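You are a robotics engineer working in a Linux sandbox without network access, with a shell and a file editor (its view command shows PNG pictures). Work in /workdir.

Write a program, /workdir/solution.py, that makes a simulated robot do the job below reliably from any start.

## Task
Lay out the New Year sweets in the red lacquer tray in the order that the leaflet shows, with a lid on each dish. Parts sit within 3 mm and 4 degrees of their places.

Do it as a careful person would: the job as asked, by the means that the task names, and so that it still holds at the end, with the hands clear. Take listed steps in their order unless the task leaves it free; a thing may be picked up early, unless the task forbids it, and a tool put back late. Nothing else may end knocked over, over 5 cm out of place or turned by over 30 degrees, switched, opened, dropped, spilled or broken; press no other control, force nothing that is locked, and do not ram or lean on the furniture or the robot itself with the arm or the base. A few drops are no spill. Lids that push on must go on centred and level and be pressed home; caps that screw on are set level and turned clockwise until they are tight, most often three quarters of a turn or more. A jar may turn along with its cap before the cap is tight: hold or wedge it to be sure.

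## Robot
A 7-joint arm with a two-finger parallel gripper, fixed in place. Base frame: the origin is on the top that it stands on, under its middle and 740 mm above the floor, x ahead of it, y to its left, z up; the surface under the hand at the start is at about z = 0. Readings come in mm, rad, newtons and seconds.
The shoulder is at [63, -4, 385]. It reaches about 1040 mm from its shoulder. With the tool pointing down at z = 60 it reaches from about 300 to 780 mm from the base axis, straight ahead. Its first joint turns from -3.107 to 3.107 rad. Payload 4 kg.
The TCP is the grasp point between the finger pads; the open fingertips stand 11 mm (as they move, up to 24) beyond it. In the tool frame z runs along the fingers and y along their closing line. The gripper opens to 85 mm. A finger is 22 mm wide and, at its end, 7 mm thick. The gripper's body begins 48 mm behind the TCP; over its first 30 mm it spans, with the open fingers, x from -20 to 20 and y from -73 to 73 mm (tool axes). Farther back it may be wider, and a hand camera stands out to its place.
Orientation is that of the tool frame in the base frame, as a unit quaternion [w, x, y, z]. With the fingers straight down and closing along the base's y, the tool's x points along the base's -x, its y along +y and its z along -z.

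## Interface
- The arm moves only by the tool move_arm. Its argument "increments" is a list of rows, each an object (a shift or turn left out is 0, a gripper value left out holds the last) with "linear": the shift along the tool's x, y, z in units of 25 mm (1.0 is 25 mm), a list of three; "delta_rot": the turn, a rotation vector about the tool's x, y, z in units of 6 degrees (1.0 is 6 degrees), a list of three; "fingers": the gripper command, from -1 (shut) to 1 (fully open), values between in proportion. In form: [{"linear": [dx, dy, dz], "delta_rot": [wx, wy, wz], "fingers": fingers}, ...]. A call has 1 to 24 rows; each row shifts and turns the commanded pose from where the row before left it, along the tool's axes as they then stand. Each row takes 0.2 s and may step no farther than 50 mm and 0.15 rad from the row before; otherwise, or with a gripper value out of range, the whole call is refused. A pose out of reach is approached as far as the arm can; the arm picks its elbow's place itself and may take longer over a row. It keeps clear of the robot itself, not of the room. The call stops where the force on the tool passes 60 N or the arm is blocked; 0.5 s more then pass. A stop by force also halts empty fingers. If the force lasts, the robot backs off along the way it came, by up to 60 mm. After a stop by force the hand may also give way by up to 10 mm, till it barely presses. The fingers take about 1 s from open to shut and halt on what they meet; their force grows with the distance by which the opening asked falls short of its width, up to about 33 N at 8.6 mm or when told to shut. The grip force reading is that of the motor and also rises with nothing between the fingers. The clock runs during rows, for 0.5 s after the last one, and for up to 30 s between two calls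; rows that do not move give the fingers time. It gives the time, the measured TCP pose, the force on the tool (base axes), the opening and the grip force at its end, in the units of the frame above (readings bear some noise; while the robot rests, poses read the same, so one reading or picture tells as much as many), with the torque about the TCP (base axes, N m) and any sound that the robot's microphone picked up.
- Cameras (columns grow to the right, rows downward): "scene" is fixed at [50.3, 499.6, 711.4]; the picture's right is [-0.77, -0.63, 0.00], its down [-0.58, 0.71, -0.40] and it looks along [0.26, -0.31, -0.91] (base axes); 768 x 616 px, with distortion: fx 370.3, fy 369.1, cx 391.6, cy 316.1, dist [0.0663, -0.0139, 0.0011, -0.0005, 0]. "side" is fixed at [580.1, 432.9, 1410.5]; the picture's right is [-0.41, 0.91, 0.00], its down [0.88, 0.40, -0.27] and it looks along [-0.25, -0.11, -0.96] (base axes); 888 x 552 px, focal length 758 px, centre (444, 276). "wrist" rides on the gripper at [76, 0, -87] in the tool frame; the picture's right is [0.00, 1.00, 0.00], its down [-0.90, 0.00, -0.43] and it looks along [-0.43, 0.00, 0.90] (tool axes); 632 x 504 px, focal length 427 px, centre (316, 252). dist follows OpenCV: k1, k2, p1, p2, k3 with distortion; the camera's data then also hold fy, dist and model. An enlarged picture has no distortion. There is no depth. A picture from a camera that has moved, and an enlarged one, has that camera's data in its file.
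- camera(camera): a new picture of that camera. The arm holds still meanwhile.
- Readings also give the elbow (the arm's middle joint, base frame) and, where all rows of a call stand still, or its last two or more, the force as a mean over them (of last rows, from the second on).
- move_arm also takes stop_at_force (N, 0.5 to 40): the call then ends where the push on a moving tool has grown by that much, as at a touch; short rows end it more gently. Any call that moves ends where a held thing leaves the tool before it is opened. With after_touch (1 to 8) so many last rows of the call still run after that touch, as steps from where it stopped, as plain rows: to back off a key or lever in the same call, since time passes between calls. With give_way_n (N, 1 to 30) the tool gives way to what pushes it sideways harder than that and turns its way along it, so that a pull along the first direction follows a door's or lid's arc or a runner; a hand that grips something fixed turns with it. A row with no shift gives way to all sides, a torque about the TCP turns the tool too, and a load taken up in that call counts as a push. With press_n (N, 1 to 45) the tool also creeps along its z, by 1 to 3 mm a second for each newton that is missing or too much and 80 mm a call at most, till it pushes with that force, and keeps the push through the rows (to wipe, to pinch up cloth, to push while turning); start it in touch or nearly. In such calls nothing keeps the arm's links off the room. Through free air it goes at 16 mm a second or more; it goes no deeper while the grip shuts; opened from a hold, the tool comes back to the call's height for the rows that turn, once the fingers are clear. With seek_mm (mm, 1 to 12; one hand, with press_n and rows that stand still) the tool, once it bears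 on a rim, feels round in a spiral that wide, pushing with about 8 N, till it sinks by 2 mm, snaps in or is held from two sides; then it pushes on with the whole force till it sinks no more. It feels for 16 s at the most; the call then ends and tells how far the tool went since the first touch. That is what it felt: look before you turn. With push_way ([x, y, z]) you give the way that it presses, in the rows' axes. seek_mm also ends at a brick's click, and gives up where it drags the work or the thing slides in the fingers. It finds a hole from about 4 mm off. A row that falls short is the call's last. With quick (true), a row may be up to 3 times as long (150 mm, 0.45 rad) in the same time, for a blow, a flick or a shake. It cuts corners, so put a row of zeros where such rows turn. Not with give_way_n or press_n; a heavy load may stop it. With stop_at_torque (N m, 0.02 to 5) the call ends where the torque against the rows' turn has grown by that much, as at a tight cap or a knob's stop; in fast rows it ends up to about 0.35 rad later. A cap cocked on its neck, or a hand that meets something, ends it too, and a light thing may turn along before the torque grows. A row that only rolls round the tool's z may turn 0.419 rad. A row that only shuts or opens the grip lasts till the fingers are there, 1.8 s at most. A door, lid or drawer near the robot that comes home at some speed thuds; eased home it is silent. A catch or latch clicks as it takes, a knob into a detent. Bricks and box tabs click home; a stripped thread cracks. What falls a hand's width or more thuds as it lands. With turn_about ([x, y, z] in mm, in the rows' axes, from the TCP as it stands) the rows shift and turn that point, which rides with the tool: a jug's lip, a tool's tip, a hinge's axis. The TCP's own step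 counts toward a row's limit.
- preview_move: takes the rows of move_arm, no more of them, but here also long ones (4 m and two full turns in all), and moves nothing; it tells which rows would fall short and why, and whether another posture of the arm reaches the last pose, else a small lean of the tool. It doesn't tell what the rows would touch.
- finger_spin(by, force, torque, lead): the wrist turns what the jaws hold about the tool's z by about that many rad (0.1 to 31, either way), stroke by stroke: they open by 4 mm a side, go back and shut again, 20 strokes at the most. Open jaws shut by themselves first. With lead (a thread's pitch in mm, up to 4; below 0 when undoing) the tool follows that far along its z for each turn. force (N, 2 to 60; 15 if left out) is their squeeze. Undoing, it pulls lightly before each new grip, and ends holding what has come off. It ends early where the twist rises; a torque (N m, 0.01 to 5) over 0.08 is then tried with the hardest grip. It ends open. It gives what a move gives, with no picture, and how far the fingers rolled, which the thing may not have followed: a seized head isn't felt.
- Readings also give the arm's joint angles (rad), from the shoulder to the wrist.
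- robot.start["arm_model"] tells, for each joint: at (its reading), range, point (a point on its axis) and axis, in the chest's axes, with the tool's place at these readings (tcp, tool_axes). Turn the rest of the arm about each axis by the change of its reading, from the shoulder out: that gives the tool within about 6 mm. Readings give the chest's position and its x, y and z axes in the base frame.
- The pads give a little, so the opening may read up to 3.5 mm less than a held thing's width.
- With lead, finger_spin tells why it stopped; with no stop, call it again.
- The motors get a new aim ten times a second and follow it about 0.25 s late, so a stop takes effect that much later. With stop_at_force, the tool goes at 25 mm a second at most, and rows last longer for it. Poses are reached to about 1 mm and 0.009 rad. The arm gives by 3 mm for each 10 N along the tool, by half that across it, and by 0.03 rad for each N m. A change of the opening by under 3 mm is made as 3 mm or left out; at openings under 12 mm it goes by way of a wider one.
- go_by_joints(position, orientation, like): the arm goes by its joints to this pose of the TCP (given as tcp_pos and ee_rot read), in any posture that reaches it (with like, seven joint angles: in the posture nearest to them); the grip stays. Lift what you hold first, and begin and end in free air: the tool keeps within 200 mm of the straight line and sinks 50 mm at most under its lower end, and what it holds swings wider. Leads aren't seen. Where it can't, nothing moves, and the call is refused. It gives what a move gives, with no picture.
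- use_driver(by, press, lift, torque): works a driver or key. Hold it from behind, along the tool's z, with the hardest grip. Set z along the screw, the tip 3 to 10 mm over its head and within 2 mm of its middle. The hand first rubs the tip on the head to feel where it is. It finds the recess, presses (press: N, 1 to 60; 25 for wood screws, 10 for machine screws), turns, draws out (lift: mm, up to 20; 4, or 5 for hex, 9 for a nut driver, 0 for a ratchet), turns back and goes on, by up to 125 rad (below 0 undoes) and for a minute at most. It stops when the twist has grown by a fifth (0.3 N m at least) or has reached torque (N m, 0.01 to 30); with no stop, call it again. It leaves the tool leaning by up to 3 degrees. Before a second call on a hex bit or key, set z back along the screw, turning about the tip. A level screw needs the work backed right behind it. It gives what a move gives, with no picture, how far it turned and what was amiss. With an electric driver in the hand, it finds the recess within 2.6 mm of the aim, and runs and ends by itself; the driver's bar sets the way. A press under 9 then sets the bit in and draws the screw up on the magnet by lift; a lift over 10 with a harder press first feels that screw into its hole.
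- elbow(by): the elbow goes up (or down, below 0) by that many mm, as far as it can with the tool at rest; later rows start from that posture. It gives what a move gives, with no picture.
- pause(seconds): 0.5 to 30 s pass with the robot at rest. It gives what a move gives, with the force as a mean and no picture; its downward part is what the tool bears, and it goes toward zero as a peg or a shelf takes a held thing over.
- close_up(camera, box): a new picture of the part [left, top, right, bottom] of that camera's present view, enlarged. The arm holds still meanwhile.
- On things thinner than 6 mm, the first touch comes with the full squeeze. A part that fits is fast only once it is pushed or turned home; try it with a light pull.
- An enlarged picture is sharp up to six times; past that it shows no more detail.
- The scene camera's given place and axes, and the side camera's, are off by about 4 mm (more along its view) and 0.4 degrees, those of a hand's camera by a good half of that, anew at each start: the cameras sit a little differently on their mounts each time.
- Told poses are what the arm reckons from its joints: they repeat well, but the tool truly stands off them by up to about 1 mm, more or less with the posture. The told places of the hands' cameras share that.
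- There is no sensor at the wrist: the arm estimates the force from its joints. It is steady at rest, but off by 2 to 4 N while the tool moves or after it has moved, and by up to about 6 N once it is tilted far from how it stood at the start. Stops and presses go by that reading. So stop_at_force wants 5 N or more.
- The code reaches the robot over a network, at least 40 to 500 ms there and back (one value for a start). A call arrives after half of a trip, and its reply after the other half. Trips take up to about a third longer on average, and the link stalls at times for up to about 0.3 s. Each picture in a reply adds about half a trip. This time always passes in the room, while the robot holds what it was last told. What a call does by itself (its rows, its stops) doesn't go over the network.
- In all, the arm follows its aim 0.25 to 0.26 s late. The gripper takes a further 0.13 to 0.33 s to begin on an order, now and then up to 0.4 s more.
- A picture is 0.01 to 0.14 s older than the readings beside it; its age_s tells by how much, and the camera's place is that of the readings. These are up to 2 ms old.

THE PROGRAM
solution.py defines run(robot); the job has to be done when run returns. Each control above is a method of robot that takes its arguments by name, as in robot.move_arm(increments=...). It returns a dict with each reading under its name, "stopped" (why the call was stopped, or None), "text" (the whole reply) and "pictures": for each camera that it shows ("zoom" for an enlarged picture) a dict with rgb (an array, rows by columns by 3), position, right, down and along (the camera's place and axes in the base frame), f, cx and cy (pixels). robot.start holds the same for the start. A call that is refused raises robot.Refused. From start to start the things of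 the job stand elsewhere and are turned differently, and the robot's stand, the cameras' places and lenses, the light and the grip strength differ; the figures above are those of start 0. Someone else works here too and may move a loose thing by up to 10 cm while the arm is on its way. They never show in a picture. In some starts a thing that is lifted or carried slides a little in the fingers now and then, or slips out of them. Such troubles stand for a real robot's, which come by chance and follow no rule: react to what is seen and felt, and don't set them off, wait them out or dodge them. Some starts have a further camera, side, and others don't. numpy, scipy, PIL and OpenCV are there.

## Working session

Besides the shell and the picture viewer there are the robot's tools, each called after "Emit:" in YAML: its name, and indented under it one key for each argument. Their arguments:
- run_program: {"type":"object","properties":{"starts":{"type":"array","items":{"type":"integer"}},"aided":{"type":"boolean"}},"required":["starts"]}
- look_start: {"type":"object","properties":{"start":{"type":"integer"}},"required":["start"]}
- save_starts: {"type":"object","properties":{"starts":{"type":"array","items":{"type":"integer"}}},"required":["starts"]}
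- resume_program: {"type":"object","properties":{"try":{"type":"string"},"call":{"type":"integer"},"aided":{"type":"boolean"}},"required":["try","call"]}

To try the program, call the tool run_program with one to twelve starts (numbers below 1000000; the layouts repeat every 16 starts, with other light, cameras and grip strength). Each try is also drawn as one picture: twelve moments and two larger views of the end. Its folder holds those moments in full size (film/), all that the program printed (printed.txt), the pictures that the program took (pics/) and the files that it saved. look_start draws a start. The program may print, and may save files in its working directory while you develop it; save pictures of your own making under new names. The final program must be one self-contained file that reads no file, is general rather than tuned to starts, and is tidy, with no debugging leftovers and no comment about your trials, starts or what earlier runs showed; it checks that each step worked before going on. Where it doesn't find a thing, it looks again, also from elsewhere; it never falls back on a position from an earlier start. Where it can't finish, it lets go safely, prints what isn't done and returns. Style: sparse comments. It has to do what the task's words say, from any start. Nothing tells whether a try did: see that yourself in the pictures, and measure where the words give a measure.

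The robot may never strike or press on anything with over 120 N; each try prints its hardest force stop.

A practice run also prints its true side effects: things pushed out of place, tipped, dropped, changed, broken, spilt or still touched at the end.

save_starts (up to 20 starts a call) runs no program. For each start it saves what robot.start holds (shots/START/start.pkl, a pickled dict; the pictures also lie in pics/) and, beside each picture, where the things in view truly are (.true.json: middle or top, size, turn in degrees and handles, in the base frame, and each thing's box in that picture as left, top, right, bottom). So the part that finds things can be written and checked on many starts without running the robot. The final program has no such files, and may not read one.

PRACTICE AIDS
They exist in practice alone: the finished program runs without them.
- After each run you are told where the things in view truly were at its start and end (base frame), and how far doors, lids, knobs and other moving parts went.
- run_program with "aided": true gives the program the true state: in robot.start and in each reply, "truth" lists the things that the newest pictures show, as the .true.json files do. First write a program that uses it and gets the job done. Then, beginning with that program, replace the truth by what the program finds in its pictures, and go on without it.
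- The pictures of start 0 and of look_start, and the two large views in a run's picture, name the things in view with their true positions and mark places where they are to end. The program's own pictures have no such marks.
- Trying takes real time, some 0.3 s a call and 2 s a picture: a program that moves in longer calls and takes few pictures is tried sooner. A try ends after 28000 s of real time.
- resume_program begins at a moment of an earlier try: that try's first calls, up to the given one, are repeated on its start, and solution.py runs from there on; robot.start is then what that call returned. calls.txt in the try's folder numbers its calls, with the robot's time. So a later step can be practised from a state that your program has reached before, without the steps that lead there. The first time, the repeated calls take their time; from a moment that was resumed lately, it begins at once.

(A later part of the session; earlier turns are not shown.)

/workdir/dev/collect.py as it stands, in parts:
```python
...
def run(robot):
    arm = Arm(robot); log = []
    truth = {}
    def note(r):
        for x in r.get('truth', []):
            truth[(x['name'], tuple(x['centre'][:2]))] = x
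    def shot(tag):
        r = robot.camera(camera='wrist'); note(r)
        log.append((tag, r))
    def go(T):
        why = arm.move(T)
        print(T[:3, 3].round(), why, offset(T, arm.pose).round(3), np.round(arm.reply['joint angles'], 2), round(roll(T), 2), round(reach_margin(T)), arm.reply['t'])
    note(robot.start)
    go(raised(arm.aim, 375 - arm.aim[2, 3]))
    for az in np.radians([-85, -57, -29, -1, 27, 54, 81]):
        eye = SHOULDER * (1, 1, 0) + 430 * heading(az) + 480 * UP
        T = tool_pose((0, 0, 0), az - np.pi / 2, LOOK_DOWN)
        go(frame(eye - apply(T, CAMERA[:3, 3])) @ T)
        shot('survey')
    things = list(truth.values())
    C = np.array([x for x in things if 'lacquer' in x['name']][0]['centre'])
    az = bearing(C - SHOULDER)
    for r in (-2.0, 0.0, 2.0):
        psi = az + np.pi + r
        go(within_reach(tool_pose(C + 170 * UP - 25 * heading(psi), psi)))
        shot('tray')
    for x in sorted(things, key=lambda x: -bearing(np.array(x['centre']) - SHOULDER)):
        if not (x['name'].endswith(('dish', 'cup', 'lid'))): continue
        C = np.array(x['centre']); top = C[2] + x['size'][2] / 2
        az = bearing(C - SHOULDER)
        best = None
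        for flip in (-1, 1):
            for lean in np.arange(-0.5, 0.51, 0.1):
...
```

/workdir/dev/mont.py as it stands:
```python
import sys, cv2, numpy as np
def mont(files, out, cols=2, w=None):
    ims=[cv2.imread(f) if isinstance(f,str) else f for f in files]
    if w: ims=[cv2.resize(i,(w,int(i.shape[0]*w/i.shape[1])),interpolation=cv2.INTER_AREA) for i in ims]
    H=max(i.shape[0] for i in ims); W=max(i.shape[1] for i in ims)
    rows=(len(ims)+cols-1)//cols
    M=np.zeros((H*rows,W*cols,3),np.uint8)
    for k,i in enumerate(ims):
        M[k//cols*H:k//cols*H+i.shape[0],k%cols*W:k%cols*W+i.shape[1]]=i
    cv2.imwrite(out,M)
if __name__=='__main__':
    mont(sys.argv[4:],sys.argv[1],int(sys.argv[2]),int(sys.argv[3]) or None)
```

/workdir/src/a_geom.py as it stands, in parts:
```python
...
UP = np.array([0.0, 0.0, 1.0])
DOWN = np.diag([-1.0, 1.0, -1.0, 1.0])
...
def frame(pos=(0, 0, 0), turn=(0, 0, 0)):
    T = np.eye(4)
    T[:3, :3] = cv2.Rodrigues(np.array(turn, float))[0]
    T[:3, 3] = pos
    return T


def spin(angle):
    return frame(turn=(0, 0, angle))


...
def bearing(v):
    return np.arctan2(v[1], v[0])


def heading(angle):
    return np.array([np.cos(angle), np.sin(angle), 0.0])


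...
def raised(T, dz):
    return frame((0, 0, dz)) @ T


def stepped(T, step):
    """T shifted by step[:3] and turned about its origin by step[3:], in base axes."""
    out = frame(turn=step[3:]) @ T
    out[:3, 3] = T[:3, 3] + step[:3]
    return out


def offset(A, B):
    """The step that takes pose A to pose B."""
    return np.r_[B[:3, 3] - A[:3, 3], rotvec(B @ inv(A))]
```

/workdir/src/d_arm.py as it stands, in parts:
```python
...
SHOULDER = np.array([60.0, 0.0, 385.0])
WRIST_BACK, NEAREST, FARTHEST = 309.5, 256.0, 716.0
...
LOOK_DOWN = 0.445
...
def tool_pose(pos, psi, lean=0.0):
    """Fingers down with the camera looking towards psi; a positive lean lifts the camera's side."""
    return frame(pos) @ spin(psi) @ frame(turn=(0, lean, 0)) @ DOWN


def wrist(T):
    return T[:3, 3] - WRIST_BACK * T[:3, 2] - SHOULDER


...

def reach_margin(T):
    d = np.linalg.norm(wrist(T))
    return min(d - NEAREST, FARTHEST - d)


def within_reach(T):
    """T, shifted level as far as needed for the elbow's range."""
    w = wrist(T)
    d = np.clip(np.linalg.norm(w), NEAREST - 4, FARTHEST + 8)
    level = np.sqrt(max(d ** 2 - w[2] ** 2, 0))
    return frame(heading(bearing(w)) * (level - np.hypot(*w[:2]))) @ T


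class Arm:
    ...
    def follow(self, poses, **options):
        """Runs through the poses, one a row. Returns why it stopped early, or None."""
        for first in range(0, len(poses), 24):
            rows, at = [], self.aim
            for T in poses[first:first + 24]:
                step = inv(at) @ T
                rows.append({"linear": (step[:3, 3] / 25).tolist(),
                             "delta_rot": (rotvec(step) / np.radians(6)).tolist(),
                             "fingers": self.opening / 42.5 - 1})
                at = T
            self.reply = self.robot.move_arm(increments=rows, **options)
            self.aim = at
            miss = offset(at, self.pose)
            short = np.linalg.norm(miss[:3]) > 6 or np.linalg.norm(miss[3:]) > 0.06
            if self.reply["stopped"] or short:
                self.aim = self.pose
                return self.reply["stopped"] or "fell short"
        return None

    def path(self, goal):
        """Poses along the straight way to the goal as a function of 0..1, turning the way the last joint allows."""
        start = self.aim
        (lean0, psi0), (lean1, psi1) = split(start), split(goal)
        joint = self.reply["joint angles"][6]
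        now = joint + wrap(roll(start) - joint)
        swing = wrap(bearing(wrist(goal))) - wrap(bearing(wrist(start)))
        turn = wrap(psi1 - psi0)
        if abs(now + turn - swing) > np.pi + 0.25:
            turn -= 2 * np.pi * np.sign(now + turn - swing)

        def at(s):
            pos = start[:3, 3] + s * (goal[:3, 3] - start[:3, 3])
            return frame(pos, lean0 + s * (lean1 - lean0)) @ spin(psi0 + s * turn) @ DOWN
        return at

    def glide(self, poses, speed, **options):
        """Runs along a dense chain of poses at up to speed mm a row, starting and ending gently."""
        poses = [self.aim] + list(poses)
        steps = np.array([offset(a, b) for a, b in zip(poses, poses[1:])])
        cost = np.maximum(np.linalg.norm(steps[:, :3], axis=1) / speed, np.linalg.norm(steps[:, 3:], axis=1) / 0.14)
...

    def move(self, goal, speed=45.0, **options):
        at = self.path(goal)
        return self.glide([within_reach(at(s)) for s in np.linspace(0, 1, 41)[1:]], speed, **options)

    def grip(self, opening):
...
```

Emit:
run_program:
  starts: [2,4]
  aided: true

```text
start 2: the program ran to its end; ended at 68 s after 45 calls; force stops 0; side effects: none; picture: runs/005_start2/film.png
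truly, at the start (base frame, mm): red lacquer tray middle [331.0, 265.0, 10.0], turned -85.0 degrees; white sweet dish middle [239.0, 658.0, 25.0], turned 125.0 degrees; clear petal lid middle [386.0, 79.0, 17.0], turned 118.0 degrees; orange sweet dish middle [397.0, 693.0, 23.0], turned -66.0 degrees; clear petal lid middle [389.0, -62.0, 20.0], turned -90.0 degrees; green sweet dish middle [255.0, 550.0, 25.0], turned -90.0 degrees; clear petal lid middle [389.0, -150.0, 20.0], turned -90.0 degrees; yellow sweet dish middle [363.0, 466.0, 25.0], turned 91.0 degrees; clear petal lid middle [231.0, 61.0, 20.0], turned -107.0 degrees; blue sweet dish middle [389.0, 550.0, 25.0], turned -90.0 degrees; clear petal lid middle [269.0, -116.0, 20.0], turned -94.0 degrees; gold lotus seed cup middle [185.0, 435.0, 37.0], turned 49.0 degrees; sweet tray leaflet middle [570.0, 401.0, 133.0], turned -90.0 degrees; sweet dish board middle [322.0, 550.0, 4.0], turned -90.0 degrees
truly, at the end (base frame, mm): red lacquer tray middle [331.0, 265.0, 10.0], turned -85.0 degrees; white sweet dish middle [239.0, 658.0, 25.0], turned 125.0 degrees; clear petal lid middle [386.0, 79.0, 17.0], turned 118.0 degrees; orange sweet dish middle [397.0, 693.0, 23.0], turned -66.0 degrees; clear petal lid middle [389.0, -62.0, 20.0], turned -90.0 degrees; green sweet dish middle [255.0, 550.0, 25.0], turned -90.0 degrees; clear petal lid middle [389.0, -150.0, 20.0], turned -90.0 degrees; yellow sweet dish middle [363.0, 466.0, 25.0], turned 91.0 degrees; clear petal lid middle [231.0, 61.0, 20.0], turned -107.0 degrees; blue sweet dish middle [389.0, 550.0, 25.0], turned -90.0 degrees; clear petal lid middle [269.0, -116.0, 20.0], turned -94.0 degrees; gold lotus seed cup middle [185.0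, 435.0, 37.0], turned 49.0 degrees; dish lid board middle [322.0, -62.0, 4.0], turned -90.0 degrees; blue washing trug middle [335.0, -317.0, 43.0], turned 180.0 degrees; yellow t-shirt middle [344.0, -320.0, 37.0], its own corners (two of the hem, then the upper outer ends) [[340.0, -241.0, 6.0], [348.0, -313.0, 6.0], [246.0, -369.0, 6.0], [421.0, -265.0, 6.0]], the middle of its top edge [321.0, -404.0, 10.0], 21% lying open
0.004] [ 1.98 -0.84  1.68  1.57  0.41  1.35  1.29] 1.94 186 15.0
[457. 167. 369.] None [ 0.426  0.338  0.042  0.002 -0.003 -0.005] [ 2.46 -0.85  1.66  1.58  0.42  1.34  1.27] 1.94 186 17.6
[338. 330. 369.] None [ 0.253  0.431  0.942  0.002 -0.001  0.003] [ 2.93 -0.85  1.67  1.58  0.42  1.35  1.28] 1.94 186 20.3
[158. 420. 369.] fell short [ 1.19868e+02 -5.99330e+01  1.34200e+00  2.00000e-03 -7.00000e-03
 -3.17000e-01] [ 3.06 -0.84  1.64  1.61  0.42  1.34  1.26] 1.94 186 22.4
[339. 241. 180.] None [ 0.645  0.427  0.3    0.002 -0.004 -0.002] [ 3.06 -0.82  1.99  2.1   1.    0.92 -2.89] -1.94 128 30.4
[349. 282. 180.] fell short [ 4.260e-01 -8.779e+00  3.000e-01  3.000e-03  3.000e-03 -3.900e-01] [ 3.06 -1.22  1.59  2.01  1.26  1.41 -1.52] 0.0 161 34.3
[308. 274. 180.] fell short [ 3.3732e+01 -1.6790e+00  7.0000e-01  5.0000e-03  4.0000e-03 -1.9250e+00] [ 3.06 -1.21  1.59  2.04  1.25  1.39 -1.08] 1.94 128 37.1
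[239. 658. 127.] fell short [ 1.031e+02 -3.840e+02  5.380e+01 -4.000e-03  1.400e-02 -2.888e+00] [ 3.06 -1.21  1.59  2.03  1.25  1.39 -1.05] 2.45 32 38.6
[185. 435. 153.] fell short [ 1.562e+02 -1.602e+02  2.790e+01  1.200e-02 -1.600e-02  1.965e+00] [ 3.06 -1.21  1.59  2.04  1.26  1.38 -1.07] -2.4 203 40.1
[255. 550. 127.] fell short [ 8.750e+01 -2.751e+02  5.360e+01  1.600e-02 -4.000e-03  8.470e-01] [ 3.06 -1.21  1.59  2.04  1.26  1.38 -1.07] -1.23 130 41.6
[397. 693. 125.] fell short [-5.300e+01 -4.162e+02  5.660e+01 -1.590e-01  2.360e-01  4.180e-01] [ 3.06 -1.14  1.66  2.04  1.22  1.29 -1.05] -0.78 12 43.3
[389. 550. 127.] fell short [-4.470e+01 -2.722e+02  5.410e+01  1.900e-02 -1.200e-02  8.380e-01] [ 3.06 -1.17  1.63  2.03  1.24  1.32 -1.06] -1.03 73 44.9
[363. 466. 127.] fell short [-1.700e+01 -1.868e+02  5.410e+01  1.200e-02  2.300e-02 -2.312e+00] [ 3.06 -1.17  1.63  2.02  1.24  1.33 -1.05] 2.16 158 46.5
[231.  61. 116.] None [-0.7   -0.4   -1.4    0.011 -0.005  0.004] [ 2.38 -1.65  1.42  2.52  1.25  1.55  0.98] 2.64 2 50.8
[386.  79. 114.] None [-0.3    0.    -1.    -0.003 -0.004  0.002] [ 3.03 -0.67  2.76  2.25  0.76  0.35 -3.08] -2.4 82 60.6
[389. -62. 116.] None [ 3.0e-01 -1.0e-01 -1.8e+00  4.0e-03  1.0e-03 -2.0e-03] [ 2.62 -0.66  2.79  2.24  0.66  0.35 -2.99] -2.4 81 62.9
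[ 389. -150.  116.] None [-3.0e-01  2.0e-01 -1.7e+00  8.0e-03 -1.0e-03  4.0e-03] [ 2.37 -0.69  2.77  2.15  0.6   0.4  -2.9 ] -2.4 108 64.9
[ 269. -116.  116.] None [-3.0e-01  0.0e+00 -1.2e+00  1.0e-03 -5.0e-03  4.0e-03] [ 2.55 -0.58  3.06  2.47  0.62  0.19 -3.  ] -2.48 10 67.0

start 4: the program ran to its end; ended at 72 s after 45 calls; force stops 0; side effects: none; picture: runs/005_start4/film.png
truly, at the start (base frame, mm): red lacquer tray middle [279.0, 191.0, 10.0], turned 74.0 degrees; white sweet dish middle [136.0, 577.0, 24.0], turned -176.0 degrees; clear petal lid middle [401.0, 1.0, 19.0], turned -104.0 degrees; orange sweet dish middle [359.0, 616.0, 24.0], turned -88.0 degrees; clear petal lid middle [344.0, -122.0, 20.0], turned -91.0 degrees; green sweet dish middle [134.0, 462.0, 24.0], turned -71.0 degrees; clear petal lid middle [336.0, -194.0, 20.0], turned -91.0 degrees; yellow sweet dish middle [300.0, 390.0, 25.0], turned -67.0 degrees; clear petal lid middle [210.0, -1.0, 20.0], turned 100.0 degrees; blue sweet dish middle [335.0, 480.0, 25.0], turned -90.0 degrees; clear petal lid middle [176.0, -123.0, 20.0], turned -59.0 degrees; gold lotus seed cup middle [244.0, 580.0, 39.0], turned 125.0 degrees; sweet tray leaflet middle [525.0, 370.0, 133.0], turned -90.0 degrees; sweet dish board middle [268.0, 479.0, 4.0], turned -90.0 degrees
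truly, at the end (base frame, mm): red lacquer tray middle [279.0, 191.0, 10.0], turned 74.0 degrees; white sweet dish middle [136.0, 577.0, 24.0], turned -176.0 degrees; clear petal lid middle [401.0, 1.0, 19.0], turned -104.0 degrees; orange sweet dish middle [359.0, 616.0, 24.0], turned -88.0 degrees; clear petal lid middle [344.0, -122.0, 20.0], turned -91.0 degrees; green sweet dish middle [134.0, 462.0, 24.0], turned -71.0 degrees; clear petal lid middle [336.0, -194.0, 20.0], turned -91.0 degrees; yellow sweet dish middle [300.0, 390.0, 25.0], turned -67.0 degrees; clear petal lid middle [210.0, -1.0, 20.0], turned 100.0 degrees; blue sweet dish middle [335.0, 480.0, 25.0], turned -90.0 degrees; clear petal lid middle [176.0, -123.0, 20.0], turned -59.0 degrees; gold lotus seed cup middle [244.0, 580.0, 39.0], turned 125.0 degrees; dish lid board middle [270.0, -105.0, 4.0], turned -91.0 degrees; blue washing trug middle [285.0, -367.0, 43.0], turned 180.0 degrees; yellow t-shirt middle [294.0, -370.0, 37.0], its own corners (two of the hem, then the upper outer ends) [[290.0, -291.0, 6.0], [298.0, -363.0, 6.0], [196.0, -419.0, 6.0], [371.0, -315.0, 6.0]], the middle of its top edge [271.0, -454.0, 10.0], 21% lying open
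5] 1.94 186 9.3
[ 421. -236.  369.] None [ 0.215  0.511  0.042 -0.004  0.005  0.002] [-0.27  0.53  0.94  1.57 -0.75  1.59  2.39] 1.94 186 11.4
[489. -39. 369.] None [-0.391  0.748  0.442 -0.    -0.     0.006] [ 0.13  0.49  0.78  1.57 -0.69  1.53  2.34] 1.94 186 13.5
[457. 167. 369.] None [-0.374  0.438  0.442 -0.001  0.001 -0.003] [ 0.53  0.46  0.64  1.57 -0.64  1.49  2.28] 1.94 186 15.5
[338. 330. 369.] None [-7.470e-01  4.310e-01  1.042e+00  1.000e-03  2.000e-03  1.000e-03] [ 0.87  0.43  0.44  1.56 -0.57  1.45  2.22] 1.94 186 17.8
[158. 420. 369.] None [-9.320e-01  6.670e-01  1.542e+00  1.000e-03 -6.000e-03  1.000e-03] [ 1.24  0.42  0.27  1.56 -0.52  1.41  2.15] 1.94 186 20.0
[286. 167. 180.] None [-1.501 -0.23   1.    -0.003 -0.    -0.004] [ 1.52  0.66  1.28  2.38 -0.96  0.8  -0.82] -1.92 44 27.9
[298. 207. 180.] None [-1.041e+00  3.680e-01  1.000e+00  2.000e-03  1.000e-03  2.000e-03] [ 1.26  0.48  0.72  2.26 -0.6   0.58  0.64] -0.0 76 32.0
[256. 201. 180.] None [-0.718  0.606  0.9    0.002 -0.002 -0.003] [ 0.9   0.37  0.13  2.36 -0.11  0.42  2.03] 1.92 44 36.1
[136. 577. 126.] None [-1.3    0.9    0.3    0.    -0.003 -0.   ] [ 1.68  0.97  0.46  1.33 -0.47  0.95  0.52] 0.2 132 39.2
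[134. 462. 126.] None [-1.1    1.1    1.5    0.002  0.002 -0.002] [ 1.89  0.86  0.76  1.8  -0.8   0.82 -0.39] -1.08 215 42.5
[244. 580. 155.] None [-0.6    0.4    0.6    0.002 -0.001 -0.002] [ 1.71  1.14  1.06  1.21 -0.96  1.3  -1.84] -2.4 102 45.7
[359. 616. 126.] None [-0.8    0.7    1.1   -0.002  0.002  0.003] [ 1.36  1.26  0.85  0.75 -0.82  1.36 -0.77] -1.08 29 48.8
[335. 480. 127.] None [-1.1    0.5    1.1   -0.002  0.002  0.004] [ 1.5   1.03  0.86  1.47 -0.85  1.05 -0.44] -1.05 160 50.8
[300. 390. 127.] None [-0.7   -0.6    0.1    0.004 -0.001  0.003] [ 1.51  0.86  0.78  1.84 -0.83  0.81  0.12] -0.62 205 52.5
[401.   1. 116.] None [-1.5e+00  2.0e-01 -5.0e-01 -1.0e-03  2.0e-03 -4.0e-03] [ 0.78  1.    1.22  2.24 -1.27  0.97 -1.14] -2.4 87 57.9
[210.  -1. 116.] None [-1.7e+00 -2.0e-01 -3.0e-01 -1.0e-03 -1.0e-03 -2.0e-03] [ 1.13  1.1   1.28  2.53 -1.05  0.88 -1.36] -2.73 -3 59.9
[ 344. -122.  116.] None [-1.7e+00  1.0e-01 -2.0e-01  4.0e-03 -1.0e-03 -2.0e-03] [ 0.38  0.96  1.21  2.34 -1.3   0.92 -1.05] -2.4 56 62.1
[ 336. -194.  116.] None [-1.4e+00 -3.0e-01 -3.0e-01  4.0e-03  0.0e+00  1.0e-03] [ 0.16  0.99  1.22  2.25 -1.27  0.97 -1.12] -2.4 84 63.6
[ 176. -123.  116.] None [-1.4    0.4    0.3   -0.003  0.002 -0.003] [-1.17  0.67 -0.05  2.44 -0.33  0.41  3.03] 2.71 15 71.9
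```

```bash
cd /workdir; ls src dev; head -8 runs/005_start2/printed.txt; echo; head -6 runs/005_start4/printed.txt; python3 - <<'EOF'
import pickle,sys
sys.path.insert(0,'dev')
from mont import mont
L=pickle.load(open('runs/005_start4/log.pkl','rb'))
mont([r['pictures']['wrist']['rgb'][:,:,::-1] for t,r in L[:9]],'dev/v.png',3,480)
EOF
```

```text
dev:
a1.py
collect.py
exlib.py
m0.png
m1.png
m2.png
m3.png
mont.py
shapefit.py
truth.py
v.png
v2.png
w.png

src:
a_geom.py
b_shapes.py
d_arm.py
[384. 386. 375.] None [ 0.    -0.4    0.8    0.002 -0.002  0.   ] [ 0.74  0.5  -0.22  1.31  0.11  1.34  2.18] 2.26 130 1.4
[  66. -431.  369.] None [ 1.530e-01 -2.220e-01 -1.558e+00  5.000e-03  1.000e-03 -2.000e-03] [ 0.51 -0.83  1.71  1.58  0.39  1.34  1.3 ] 1.94 186 7.0
[ 268. -378.  369.] None [ 0.529  0.593 -0.958  0.002  0.002  0.001] [ 1.   -0.83  1.7   1.58  0.4   1.34  1.3 ] 1.94 186 9.6
[ 421. -236.  369.] None [ 0.115  0.611 -0.358  0.001  0.003  0.001] [ 1.49 -0.84  1.68  1.58  0.41  1.34  1.28] 1.94 186 12.3
[489. -39. 369.] None [0.409 0.048 0.542 0.    0.    0.004] [ 1.98 -0.84  1.68  1.57  0.41  1.35  1.29] 1.94 186 15.0
[457. 167. 369.] None [ 0.426  0.338  0.042  0.002 -0.003 -0.005] [ 2.46 -0.85  1.66  1.58  0.42  1.34  1.27] 1.94 186 17.6
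[338. 330. 369.] None [ 0.253  0.431  0.942  0.002 -0.001  0.003] [ 2.93 -0.85  1.67  1.58  0.42  1.35  1.28] 1.94 186 20.3
[158. 420. 369.] fell short [ 1.19868e+02 -5.99330e+01  1.34200e+00  2.00000e-03 -7.00000e-03

[410. 243. 375.] None [ 0.1    0.6    0.3    0.002 -0.    -0.002] [ 0.33  0.34 -0.38  1.58  0.13  1.25  2.41] 2.53 195 1.4
[  66. -431.  369.] None [-0.647 -0.522 -0.258  0.003 -0.001  0.002] [-1.16  0.61  1.15  1.57 -0.84  1.69  2.49] 1.94 186 7.1
[ 268. -378.  369.] None [0.729 0.693 0.042 0.004 0.002 0.003] [-0.7   0.58  1.07  1.57 -0.8   1.65  2.45] 1.94 186 9.3
[ 421. -236.  369.] None [ 0.215  0.511  0.042 -0.004  0.005  0.002] [-0.27  0.53  0.94  1.57 -0.75  1.59  2.39] 1.94 186 11.4
[489. -39. 369.] None [-0.391  0.748  0.442 -0.    -0.     0.006] [ 0.13  0.49  0.78  1.57 -0.69  1.53  2.34] 1.94 186 13.5
[457. 167. 369.] None [-0.374  0.438  0.442 -0.001  0.001 -0.003] [ 0.53  0.46  0.64  1.57 -0.64  1.49  2.28] 1.94 186 15.5
```

View /workdir/dev/v.png

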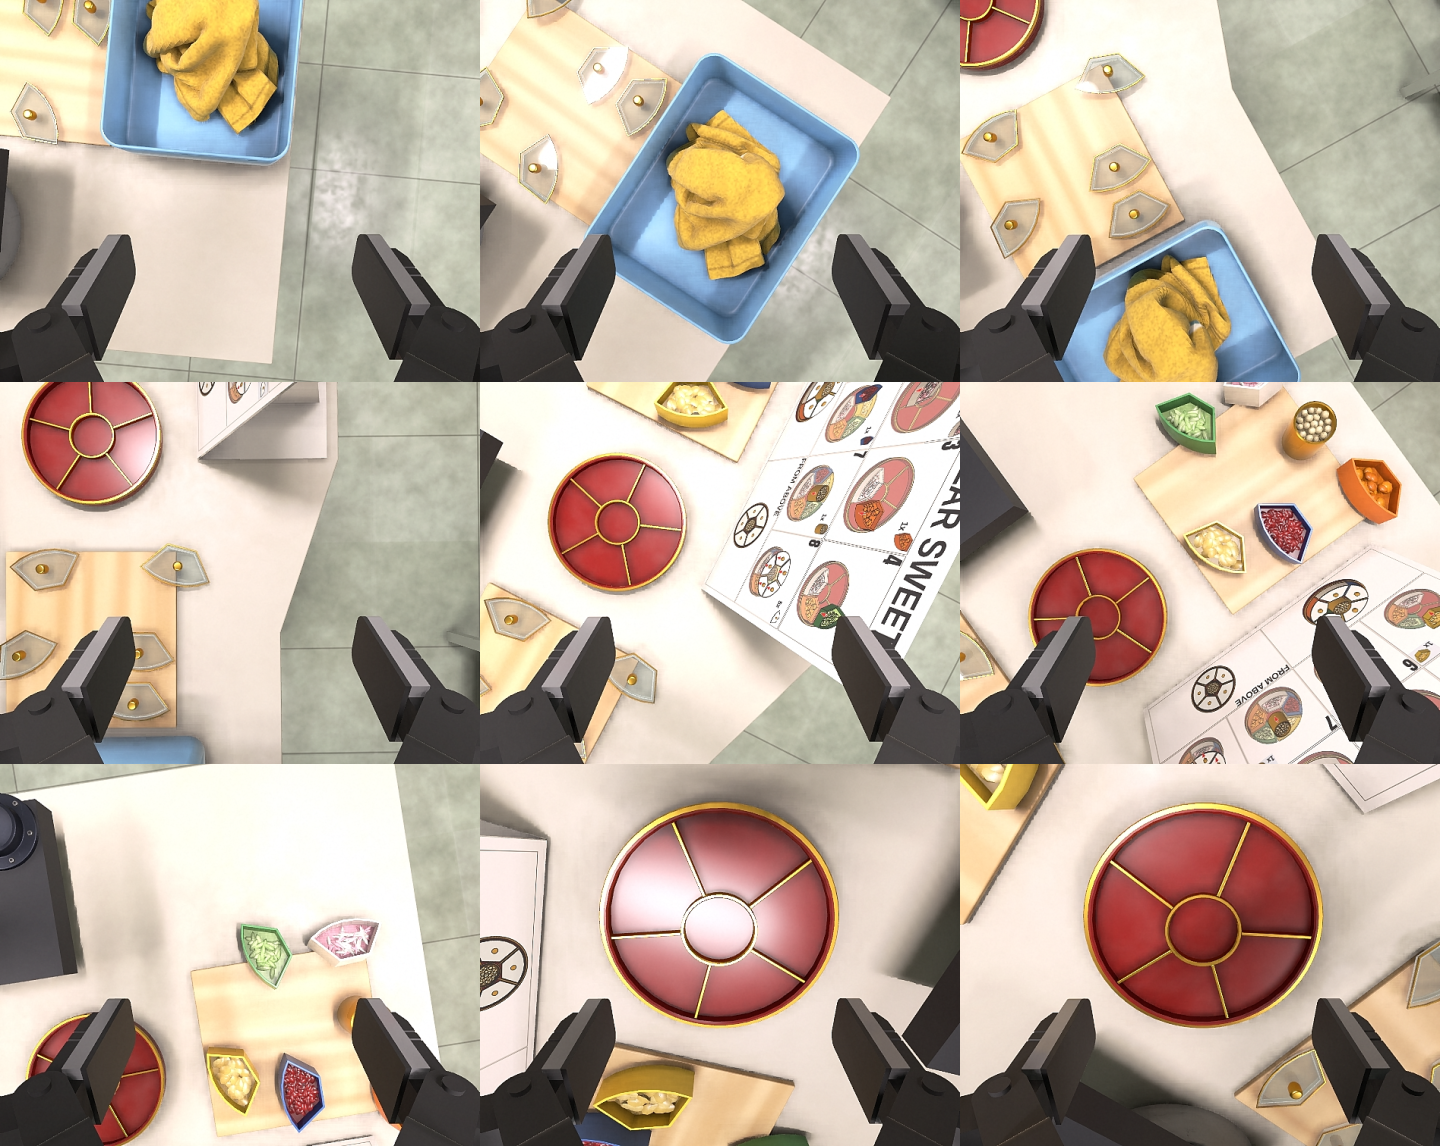

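```bash
cd /workdir; python3 - <<'EOF'
s=open('src/d_arm.py').read()
s=s.replace('''def reach_margin(T):
    d = np.linalg.norm(wrist(T))
    return min(d - NEAREST, FARTHEST - d)


def within_reach(T):
    """T, shifted level as far as needed for the elbow's range."""
    w = wrist(T)
    d = np.clip(np.linalg.norm(w), NEAREST - 4, FARTHEST + 8)
    level = np.sqrt(max(d ** 2 - w[2] ** 2, 0))
    return frame(heading(bearing(w)) * (level - np.hypot(*w[:2]))) @ T
''','''def reach_limits(height):
    """Least and greatest level distance of the wrist from the shoulder; the upper arm always leans forward."""
    def across(radius, dz):
        return np.sqrt(max(radius ** 2 - dz ** 2, 0))
    return max(across(NEAREST, height), 100 + across(314, 408 - height)), across(FARTHEST, height)


def reach_margin(T):
    w = wrist(T)
    least, most = reach_limits(w[2])
    return min(np.hypot(*w[:2]) - least, most - np.hypot(*w[:2]))


def within_reach(T):
    """T, shifted level as far as the arm's range needs."""
    w = wrist(T)
    least, most = reach_limits(w[2])
    level = np.hypot(*w[:2])
    return frame(heading(bearing(w)) * (np.clip(level, least - 5, most + 10) - level)) @ T
''')
s=s.replace('''            self.aim = at
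            miss = offset(at, self.pose)
''','''            miss = offset(at, self.pose)
            self.aim = stepped(at, miss * [0.8, 0.8, 0.8, 0.4, 0.4, 0.4])
''')
s=s.replace('''        def at(s):
            pos = start[:3, 3] + s * (goal[:3, 3] - start[:3, 3])
            return frame(pos, lean0 + s * (lean1 - lean0)) @ spin(psi0 + s * turn) @ DOWN
        return at
''','''        def at(s):
            pos = start[:3, 3] + s * (goal[:3, 3] - start[:3, 3])
            if arc:
                a, b = start[:3, 3] - SHOULDER, goal[:3, 3] - SHOULDER
                radius = (1 - s) * np.hypot(*a[:2]) + s * np.hypot(*b[:2])
                pos[:2] = (SHOULDER + radius * heading((1 - s) * bearing(a) + s * bearing(b)))[:2]
            return frame(pos, lean0 + s * (lean1 - lean0)) @ spin(psi0 + s * turn) @ DOWN
        return [within_reach(at(s)) for s in np.linspace(0, 1, 41)[1:]]
''')
s=s.replace('''    def path(self, goal):
        """Poses along the straight way to the goal as a function of 0..1, turning the way the last joint allows."""''','''    def path(self, goal, arc=False):
        """Poses on the way to the goal, straight or round the shoulder, turning the way the last joint allows."""''')
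s=s.replace('''    def move(self, goal, speed=45.0, **options):
        at = self.path(goal)
        return self.glide([within_reach(at(s)) for s in np.linspace(0, 1, 41)[1:]], speed, **options)
''','''    def move(self, goal, speed=45.0, arc=False, **options):
        return self.glide(self.path(goal, arc), speed, **options)

    def lift_elbow(self):
        if abs(self.reply["joint angles"][2]) > 0.5 and abs(self.reply["joint angles"][6]) < 2.3:
            self.reply = self.robot.elbow(by=200)
''')
open('src/d_arm.py','w').write(s)
s=open('dev/collect.py').read()
s=s.replace("why = arm.move(T)","why = arm.move(T, arc=T[2, 3] > 300)")
s=s.replace("arm.reply['t'])","arm.reply['t'], file=out)\n        q = arm.reply['joint angles']; arm.lift_elbow()\n        if q != arm.reply['joint angles']: print('   elbow', arm.reply['joint angles'], offset(arm.aim, arm.pose).round(3), arm.reply['t'], arm.reply['stopped'], file=out)\n        out.flush()")
s=s.replace("    truth = {}\n","    truth = {}; out = open('out.txt', 'w'); np.set_printoptions(suppress=True, linewidth=200)\n")
s=s.replace("go(raised(arm.aim, 375 - arm.aim[2, 3]))","go(within_reach(raised(arm.aim, 375 - arm.aim[2, 3])))")
s=s.replace("[-85, -57, -29, -1, 27, 54, 81]","[88, 62, 36, 10, -17, -46, -78]")
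s=s.replace("    for r in (-2.0, 0.0, 2.0):","    go(within_reach(tool_pose(C + 360 * UP, az - np.pi / 2, LOOK_DOWN)))\n    for r in (2.0, 0.0, -2.0):")
s=s.replace("C + 170 * UP - 25 * heading(psi)","C + 150 * UP - 25 * heading(psi)")
open('dev/collect.py','w').write(s)
EOF
cat src/a_geom.py src/b_shapes.py src/d_arm.py dev/collect.py > solution.py; python3 -c "import solution"
```

```text
(no output)
```

Emit:
run_program:
  starts: [17,18,19,22,24,26,31]
  aided: true

```text
start 17: the program ran to its end; ended at 83 s after 54 calls; force stops 0; side effects: none; picture: runs/006_start17/film.png
truly, at the start (base frame, mm): red lacquer tray middle [345.0, -116.0, 10.0], turned -38.0 degrees; white sweet dish middle [534.0, 255.0, 25.0], turned -136.0 degrees; clear petal lid middle [258.0, -293.0, 19.0], turned -10.0 degrees; orange sweet dish middle [640.0, 122.0, 25.0], turned -141.0 degrees; clear petal lid middle [151.0, -376.0, 20.0], turned -138.0 degrees; green sweet dish middle [487.0, 170.0, 25.0], turned -141.0 degrees; clear petal lid middle [86.0, -435.0, 20.0], turned -138.0 degrees; yellow sweet dish middle [498.0, -7.0, 25.0], turned -6.0 degrees; clear petal lid middle [126.0, -218.0, 20.0], turned -138.0 degrees; blue sweet dish middle [572.0, 66.0, 25.0], turned -141.0 degrees; clear petal lid middle [25.0, -292.0, 20.0], turned 35.0 degrees; gold lotus seed cup middle [397.0, 93.0, 39.0], turned -27.0 degrees; sweet tray leaflet middle [614.0, -181.0, 133.0], turned -133.0 degrees; dish lid board middle [106.0, -327.0, 4.0], turned -138.0 degrees
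truly, at the end (base frame, mm): red lacquer tray middle [345.0, -116.0, 10.0], turned -38.0 degrees; white sweet dish middle [534.0, 255.0, 25.0], turned -136.0 degrees; clear petal lid middle [258.0, -293.0, 19.0], turned -10.0 degrees; orange sweet dish middle [640.0, 122.0, 25.0], turned -141.0 degrees; clear petal lid middle [151.0, -376.0, 20.0], turned -138.0 degrees; green sweet dish middle [487.0, 170.0, 25.0], turned -141.0 degrees; clear petal lid middle [86.0, -435.0, 20.0], turned -138.0 degrees; yellow sweet dish middle [498.0, -7.0, 25.0], turned -6.0 degrees; clear petal lid middle [126.0, -218.0, 20.0], turned -138.0 degrees; blue sweet dish middle [572.0, 66.0, 25.0], turned -141.0 degrees; clear petal lid middle [25.0, -292.0, 20.0], turned 35.0 degrees; gold lotus seed cup middle [397.0, 93.0, 39.0], turned -27.0 degrees; dish lid board middle [106.0, -327.0, 4.0], turned -138.0 degrees; blue washing trug middle [-58.0, -532.0, 43.0], turned 135.0 degrees; yellow t-shirt middle [-54.0, -541.0, 37.0], its own corners (two of the hem, then the upper outer ends) [[-1.0, -481.0, 6.0], [-46.0, -538.0, 6.0], [-158.0, -506.0, 6.0], [40.0, -556.0, 6.0]], the middle of its top edge [-129.0, -584.0, 10.0], 21% lying open

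start 18: the program ran to its end; ended at 109 s after 53 calls; force stops 0; side effects: none; picture: runs/006_start18/film.png
truly, at the start (base frame, mm): red lacquer tray middle [331.0, 265.0, 10.0], turned -85.0 degrees; white sweet dish middle [239.0, 658.0, 25.0], turned 125.0 degrees; clear petal lid middle [386.0, 79.0, 17.0], turned 118.0 degrees; orange sweet dish middle [397.0, 693.0, 23.0], turned -66.0 degrees; clear petal lid middle [389.0, -62.0, 20.0], turned -90.0 degrees; green sweet dish middle [255.0, 550.0, 25.0], turned -90.0 degrees; clear petal lid middle [389.0, -150.0, 20.0], turned -90.0 degrees; yellow sweet dish middle [363.0, 466.0, 25.0], turned 91.0 degrees; clear petal lid middle [231.0, 61.0, 20.0], turned -107.0 degrees; blue sweet dish middle [389.0, 550.0, 25.0], turned -90.0 degrees; clear petal lid middle [269.0, -116.0, 20.0], turned -94.0 degrees; gold lotus seed cup middle [185.0, 435.0, 37.0], turned 49.0 degrees; sweet dish board middle [322.0, 550.0, 4.0], turned -90.0 degrees
truly, at the end (base frame, mm): red lacquer tray middle [331.0, 265.0, 10.0], turned -85.0 degrees; white sweet dish middle [239.0, 658.0, 25.0], turned 125.0 degrees; clear petal lid middle [386.0, 79.0, 17.0], turned 118.0 degrees; orange sweet dish middle [397.0, 693.0, 23.0], turned -66.0 degrees; clear petal lid middle [389.0, -62.0, 20.0], turned -90.0 degrees; green sweet dish middle [255.0, 550.0, 25.0], turned -90.0 degrees; clear petal lid middle [389.0, -150.0, 20.0], turned -90.0 degrees; yellow sweet dish middle [363.0, 466.0, 25.0], turned 91.0 degrees; clear petal lid middle [231.0, 61.0, 20.0], turned -107.0 degrees; blue sweet dish middle [389.0, 550.0, 25.0], turned -90.0 degrees; clear petal lid middle [269.0, -116.0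, 20.0], turned -94.0 degrees; gold lotus seed cup middle [185.0, 435.0, 37.0], turned 49.0 degrees; dish lid board middle [322.0, -62.0, 4.0], turned -90.0 degrees; yellow t-shirt middle [344.0, -320.0, 37.0], its own corners (two of the hem, then the upper outer ends) [[340.0, -241.0, 6.0], [348.0, -313.0, 6.0], [246.0, -369.0, 6.0], [421.0, -265.0, 6.0]], the middle of its top edge [321.0, -404.0, 10.0], 21% lying open; blue washing trug middle [335.0, -317.0, 43.0], turned 180.0 degrees

start 19: the program ran to its end; ended at 89 s after 55 calls; force stops 0; side effects: none; picture: runs/006_start19/film.png
truly, at the start (base frame, mm): red lacquer tray middle [396.0, -32.0, 10.0], turned -150.0 degrees; white sweet dish middle [627.0, 348.0, 24.0], turned 3.0 degrees; clear petal lid middle [347.0, -255.0, 20.0], turned -110.0 degrees; orange sweet dish middle [706.0, 244.0, 25.0], turned -90.0 degrees; clear petal lid middle [238.0, -330.0, 20.0], turned 48.0 degrees; green sweet dish middle [569.0, 209.0, 25.0], turned -135.0 degrees; clear petal lid middle [197.0, -418.0, 20.0], turned -138.0 degrees; yellow sweet dish middle [602.0, 52.0, 25.0], turned -135.0 degrees; clear petal lid middle [215.0, -136.0, 20.0], turned -169.0 degrees; blue sweet dish middle [664.0, 114.0, 25.0], turned -135.0 degrees; clear petal lid middle [107.0, -267.0, 20.0], turned -12.0 degrees; gold lotus seed cup middle [530.0, 134.0, 39.0], turned -154.0 degrees; sweet tray leaflet middle [719.0, -86.0, 133.0], turned -135.0 degrees
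truly, at the end (base frame, mm): red lacquer tray middle [396.0, -32.0, 10.0], turned -150.0 degrees; white sweet dish middle [627.0, 348.0, 24.0], turned 3.0 degrees; clear petal lid middle [347.0, -255.0, 20.0], turned -110.0 degrees; orange sweet dish middle [706.0, 244.0, 25.0], turned -90.0 degrees; clear petal lid middle [238.0, -330.0, 20.0], turned 48.0 degrees; green sweet dish middle [569.0, 209.0, 25.0], turned -135.0 degrees; clear petal lid middle [197.0, -418.0, 20.0], turned -138.0 degrees; yellow sweet dish middle [602.0, 52.0, 25.0], turned -135.0 degrees; clear petal lid middle [215.0, -136.0, 20.0], turned -169.0 degrees; blue sweet dish middle [664.0, 114.0, 25.0], turned -135.0 degrees; clear petal lid middle [107.0, -267.0, 20.0], turned -12.0 degrees; gold lotus seed cup middle [530.0, 134.0, 39.0], turned -154.0 degrees; dish lid board middle [184.0, -272.0, 4.0], turned -135.0 degrees; blue washing trug middle [13.0, -461.0, 43.0], turned 135.0 degrees; yellow t-shirt middle [17.0, -470.0, 37.0], its own corners (two of the hem, then the upper outer ends) [[70.0, -411.0, 6.0], [25.0, -467.0, 6.0], [-87.0, -435.0, 6.0], [110.0, -485.0, 6.0]], the middle of its top edge [-58.0, -513.0, 10.0], 21% lying open

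start 22: the program ran to its end; ended at 81 s after 53 calls; force stops 0; side effects: none; picture: runs/006_start22/film.png
truly, at the start (base frame, mm): red lacquer tray middle [358.0, -48.0, 10.0], turned 128.0 degrees; white sweet dish middle [638.0, 282.0, 25.0], turned -61.0 degrees; clear petal lid middle [300.0, -257.0, 20.0], turned -137.0 degrees; orange sweet dish middle [762.0, 190.0, 25.0], turned 121.0 degrees; clear petal lid middle [236.0, -318.0, 20.0], turned -137.0 degrees; green sweet dish middle [558.0, 208.0, 25.0], turned 51.0 degrees; clear petal lid middle [61.0, -260.0, 20.0], turned 33.0 degrees; yellow sweet dish middle [553.0, 37.0, 25.0], turned -102.0 degrees; clear petal lid middle [207.0, -138.0, 20.0], turned 28.0 degrees; blue sweet dish middle [662.0, 111.0, 25.0], turned -131.0 degrees; clear petal lid middle [144.0, -220.0, 20.0], turned -137.0 degrees; gold lotus seed cup middle [503.0, 133.0, 39.0], turned -131.0 degrees; sweet tray leaflet middle [711.0, -102.0, 133.0], turned -134.0 degrees; sweet dish board middle [611.0, 155.0, 4.0], turned -131.0 degrees
truly, at the end (base frame, mm): red lacquer tray middle [358.0, -48.0, 10.0], turned 128.0 degrees; white sweet dish middle [638.0, 282.0, 25.0], turned -61.0 degrees; clear petal lid middle [300.0, -257.0, 20.0], turned -137.0 degrees; orange sweet dish middle [762.0, 190.0, 25.0], turned 121.0 degrees; clear petal lid middle [236.0, -318.0, 20.0], turned -137.0 degrees; green sweet dish middle [558.0, 208.0, 25.0], turned 51.0 degrees; clear petal lid middle [61.0, -260.0, 20.0], turned 33.0 degrees; yellow sweet dish middle [553.0, 37.0, 25.0], turned -102.0 degrees; clear petal lid middle [207.0, -138.0, 20.0], turned 28.0 degrees; blue sweet dish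 middle [662.0, 111.0, 25.0], turned -131.0 degrees; clear petal lid middle [144.0, -220.0, 20.0], turned -137.0 degrees; gold lotus seed cup middle [503.0, 133.0, 39.0], turned -131.0 degrees; dish lid board middle [190.0, -269.0, 4.0], turned -137.0 degrees; blue washing trug middle [13.0, -461.0, 43.0], turned 135.0 degrees; yellow t-shirt middle [17.0, -470.0, 37.0], its own corners (two of the hem, then the upper outer ends) [[70.0, -411.0, 6.0], [25.0, -467.0, 6.0], [-87.0, -435.0, 6.0], [110.0, -485.0, 6.0]], the middle of its top edge [-58.0, -513.0, 10.0], 21% lying open

start 24: the program ran to its end; ended at 100 s after 52 calls; force stops 0; side effects: none; picture: runs/006_start24/film.png
truly, at the start (base frame, mm): red lacquer tray middle [287.0, 264.0, 10.0], turned -98.0 degrees; white sweet dish middle [262.0, 693.0, 24.0], turned -21.0 degrees; clear petal lid middle [392.0, 62.0, 20.0], turned 41.0 degrees; orange sweet dish middle [389.0, 657.0, 25.0], turned -100.0 degrees; clear petal lid middle [369.0, -47.0, 20.0], turned -86.0 degrees; green sweet dish middle [257.0, 558.0, 25.0], turned -92.0 degrees; clear petal lid middle [375.0, -135.0, 20.0], turned -86.0 degrees; yellow sweet dish middle [355.0, 461.0, 25.0], turned -113.0 degrees; clear petal lid middle [229.0, 32.0, 20.0], turned -86.0 degrees; blue sweet dish middle [391.0, 554.0, 25.0], turned -92.0 degrees; clear petal lid middle [235.0, -107.0, 20.0], turned -13.0 degrees; gold lotus seed cup middle [183.0, 442.0, 37.0], turned -47.0 degrees; sweet dish board middle [324.0, 556.0, 4.0], turned -92.0 degrees
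truly, at the end (base frame, mm): red lacquer tray middle [287.0, 264.0, 10.0], turned -98.0 degrees; white sweet dish middle [262.0, 693.0, 24.0], turned -21.0 degrees; clear petal lid middle [392.0, 62.0, 20.0], turned 41.0 degrees; orange sweet dish middle [389.0, 657.0, 25.0], turned -100.0 degrees; clear petal lid middle [369.0, -47.0, 20.0], turned -86.0 degrees; green sweet dish middle [257.0, 558.0, 25.0], turned -92.0 degrees; clear petal lid middle [375.0, -135.0, 20.0], turned -86.0 degrees; yellow sweet dish middle [355.0, 461.0, 25.0], turned -113.0 degrees; clear petal lid middle [229.0, 32.0, 20.0], turned -86.0 degrees; blue sweet dish middle [391.0, 554.0, 25.0], turned -92.0 degrees; clear petal lid middle [235.0, -107.0, 20.0], turned -13.0 degrees; gold lotus seed cup middle [183.0, 442.0, 37.0], turned -47.0 degrees; dish lid board middle [302.0, -51.0, 4.0], turned -86.0 degrees; blue washing trug middle [335.0, -317.0, 43.0], turned 180.0 degrees; yellow t-shirt middle [344.0, -320.0, 37.0], its own corners (two of the hem, then the upper outer ends) [[340.0, -241.0, 6.0], [348.0, -313.0, 6.0], [246.0, -369.0, 6.0], [421.0, -265.0, 6.0]], the middle of its top edge [321.0, -404.0, 10.0], 21% lying open

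start 26: the program ran to its end; ended at 109 s after 54 calls; force stops 0; side effects: none; picture: runs/006_start26/film.png
truly, at the start (base frame, mm): red lacquer tray middle [328.0, -127.0, 10.0], turned -142.0 degrees; white sweet dish middle [552.0, 287.0, 22.0], turned -154.0 degrees; clear petal lid middle [212.0, -288.0, 20.0], turned -37.0 degrees; orange sweet dish middle [690.0, 85.0, 25.0], turned 130.0 degrees; clear petal lid middle [136.0, -367.0, 20.0], turned 52.0 degrees; green sweet dish middle [499.0, 138.0, 25.0], turned -135.0 degrees; clear petal lid middle [98.0, -452.0, 20.0], turned -135.0 degrees; yellow sweet dish middle [501.0, -30.0, 25.0], turned 36.0 degrees; clear petal lid middle [128.0, -233.0, 20.0], turned -135.0 degrees; blue sweet dish middle [593.0, 43.0, 25.0], turned -135.0 degrees; clear petal lid middle [45.0, -281.0, 20.0], turned -125.0 degrees; gold lotus seed cup middle [436.0, 76.0, 39.0], turned -135.0 degrees; sweet tray leaflet middle [633.0, -180.0, 133.0], turned -135.0 degrees; sweet dish board middle [546.0, 91.0, 4.0], turned -135.0 degrees
truly, at the end (base frame, mm): red lacquer tray middle [328.0, -127.0, 10.0], turned -142.0 degrees; white sweet dish middle [552.0, 287.0, 22.0], turned -154.0 degrees; clear petal lid middle [212.0, -288.0, 20.0], turned -37.0 degrees; orange sweet dish middle [690.0, 85.0, 25.0], turned 130.0 degrees; clear petal lid middle [136.0, -367.0, 20.0], turned 52.0 degrees; green sweet dish middle [499.0, 138.0, 25.0], turned -135.0 degrees; clear petal lid middle [98.0, -452.0, 20.0], turned -135.0 degrees; yellow sweet dish middle [501.0, -30.0, 25.0], turned 36.0 degrees; clear petal lid middle [128.0, -233.0, 20.0], turned -135.0 degrees; blue sweet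 dish middle [593.0, 43.0, 25.0], turned -135.0 degrees; clear petal lid middle [45.0, -281.0, 20.0], turned -125.0 degrees; gold lotus seed cup middle [436.0, 76.0, 39.0], turned -135.0 degrees; dish lid board middle [113.0, -342.0, 4.0], turned -135.0 degrees; blue washing trug middle [-58.0, -532.0, 43.0], turned 135.0 degrees; yellow t-shirt middle [-54.0, -541.0, 37.0], its own corners (two of the hem, then the upper outer ends) [[-1.0, -481.0, 6.0], [-46.0, -538.0, 6.0], [-158.0, -506.0, 6.0], [40.0, -556.0, 6.0]], the middle of its top edge [-129.0, -584.0, 10.0], 21% lying open

start 31: the program ran to its end; ended at 75 s after 51 calls; force stops 0; side effects: none; picture: runs/006_start31/film.png
truly, at the start (base frame, mm): red lacquer tray middle [238.0, 218.0, 10.0], turned -2.0 degrees; white sweet dish middle [171.0, 603.0, 25.0], turned -128.0 degrees; clear petal lid middle [383.0, 24.0, 20.0], turned 60.0 degrees; orange sweet dish middle [341.0, 612.0, 25.0], turned -123.0 degrees; clear petal lid middle [311.0, -93.0, 20.0], turned -96.0 degrees; green sweet dish middle [236.0, 474.0, 25.0], turned 176.0 degrees; clear petal lid middle [285.0, -184.0, 20.0], turned 90.0 degrees; yellow sweet dish middle [378.0, 404.0, 25.0], turned -3.0 degrees; clear petal lid middle [194.0, -4.0, 20.0], turned -91.0 degrees; blue sweet dish middle [348.0, 506.0, 25.0], turned -91.0 degrees; clear petal lid middle [193.0, -92.0, 20.0], turned -91.0 degrees; gold lotus seed cup middle [142.0, 424.0, 37.0], turned -170.0 degrees; sweet dish board middle [281.0, 507.0, 4.0], turned -91.0 degrees
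truly, at the end (base frame, mm): red lacquer tray middle [238.0, 218.0, 10.0], turned -2.0 degrees; white sweet dish middle [171.0, 603.0, 25.0], turned -128.0 degrees; clear petal lid middle [383.0, 24.0, 20.0], turned 60.0 degrees; orange sweet dish middle [341.0, 612.0, 25.0], turned -123.0 degrees; clear petal lid middle [311.0, -93.0, 20.0], turned -96.0 degrees; green sweet dish middle [236.0, 474.0, 25.0], turned 176.0 degrees; clear petal lid middle [285.0, -184.0, 20.0], turned 90.0 degrees; yellow sweet dish middle [378.0, 404.0, 25.0], turned -3.0 degrees; clear petal lid middle [194.0, -4.0, 20.0], turned -91.0 degrees; blue sweet dish middle [348.0, 506.0, 25.0], turned -91.0 degrees; clear petal lid middle [193.0, -92.0, 20.0], turned -91.0 degrees; gold lotus seed cup middle [142.0, 424.0, 37.0], turned -170.0 degrees; dish lid board middle [260.0, -93.0, 4.0], turned -91.0 degrees; yellow t-shirt middle [294.0, -370.0, 37.0], its own corners (two of the hem, then the upper outer ends) [[290.0, -291.0, 6.0], [298.0, -363.0, 6.0], [196.0, -419.0, 6.0], [371.0, -315.0, 6.0]], the middle of its top edge [271.0, -454.0, 10.0], 21% lying open; blue washing trug middle [285.0, -367.0, 43.0], turned 180.0 degrees
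```

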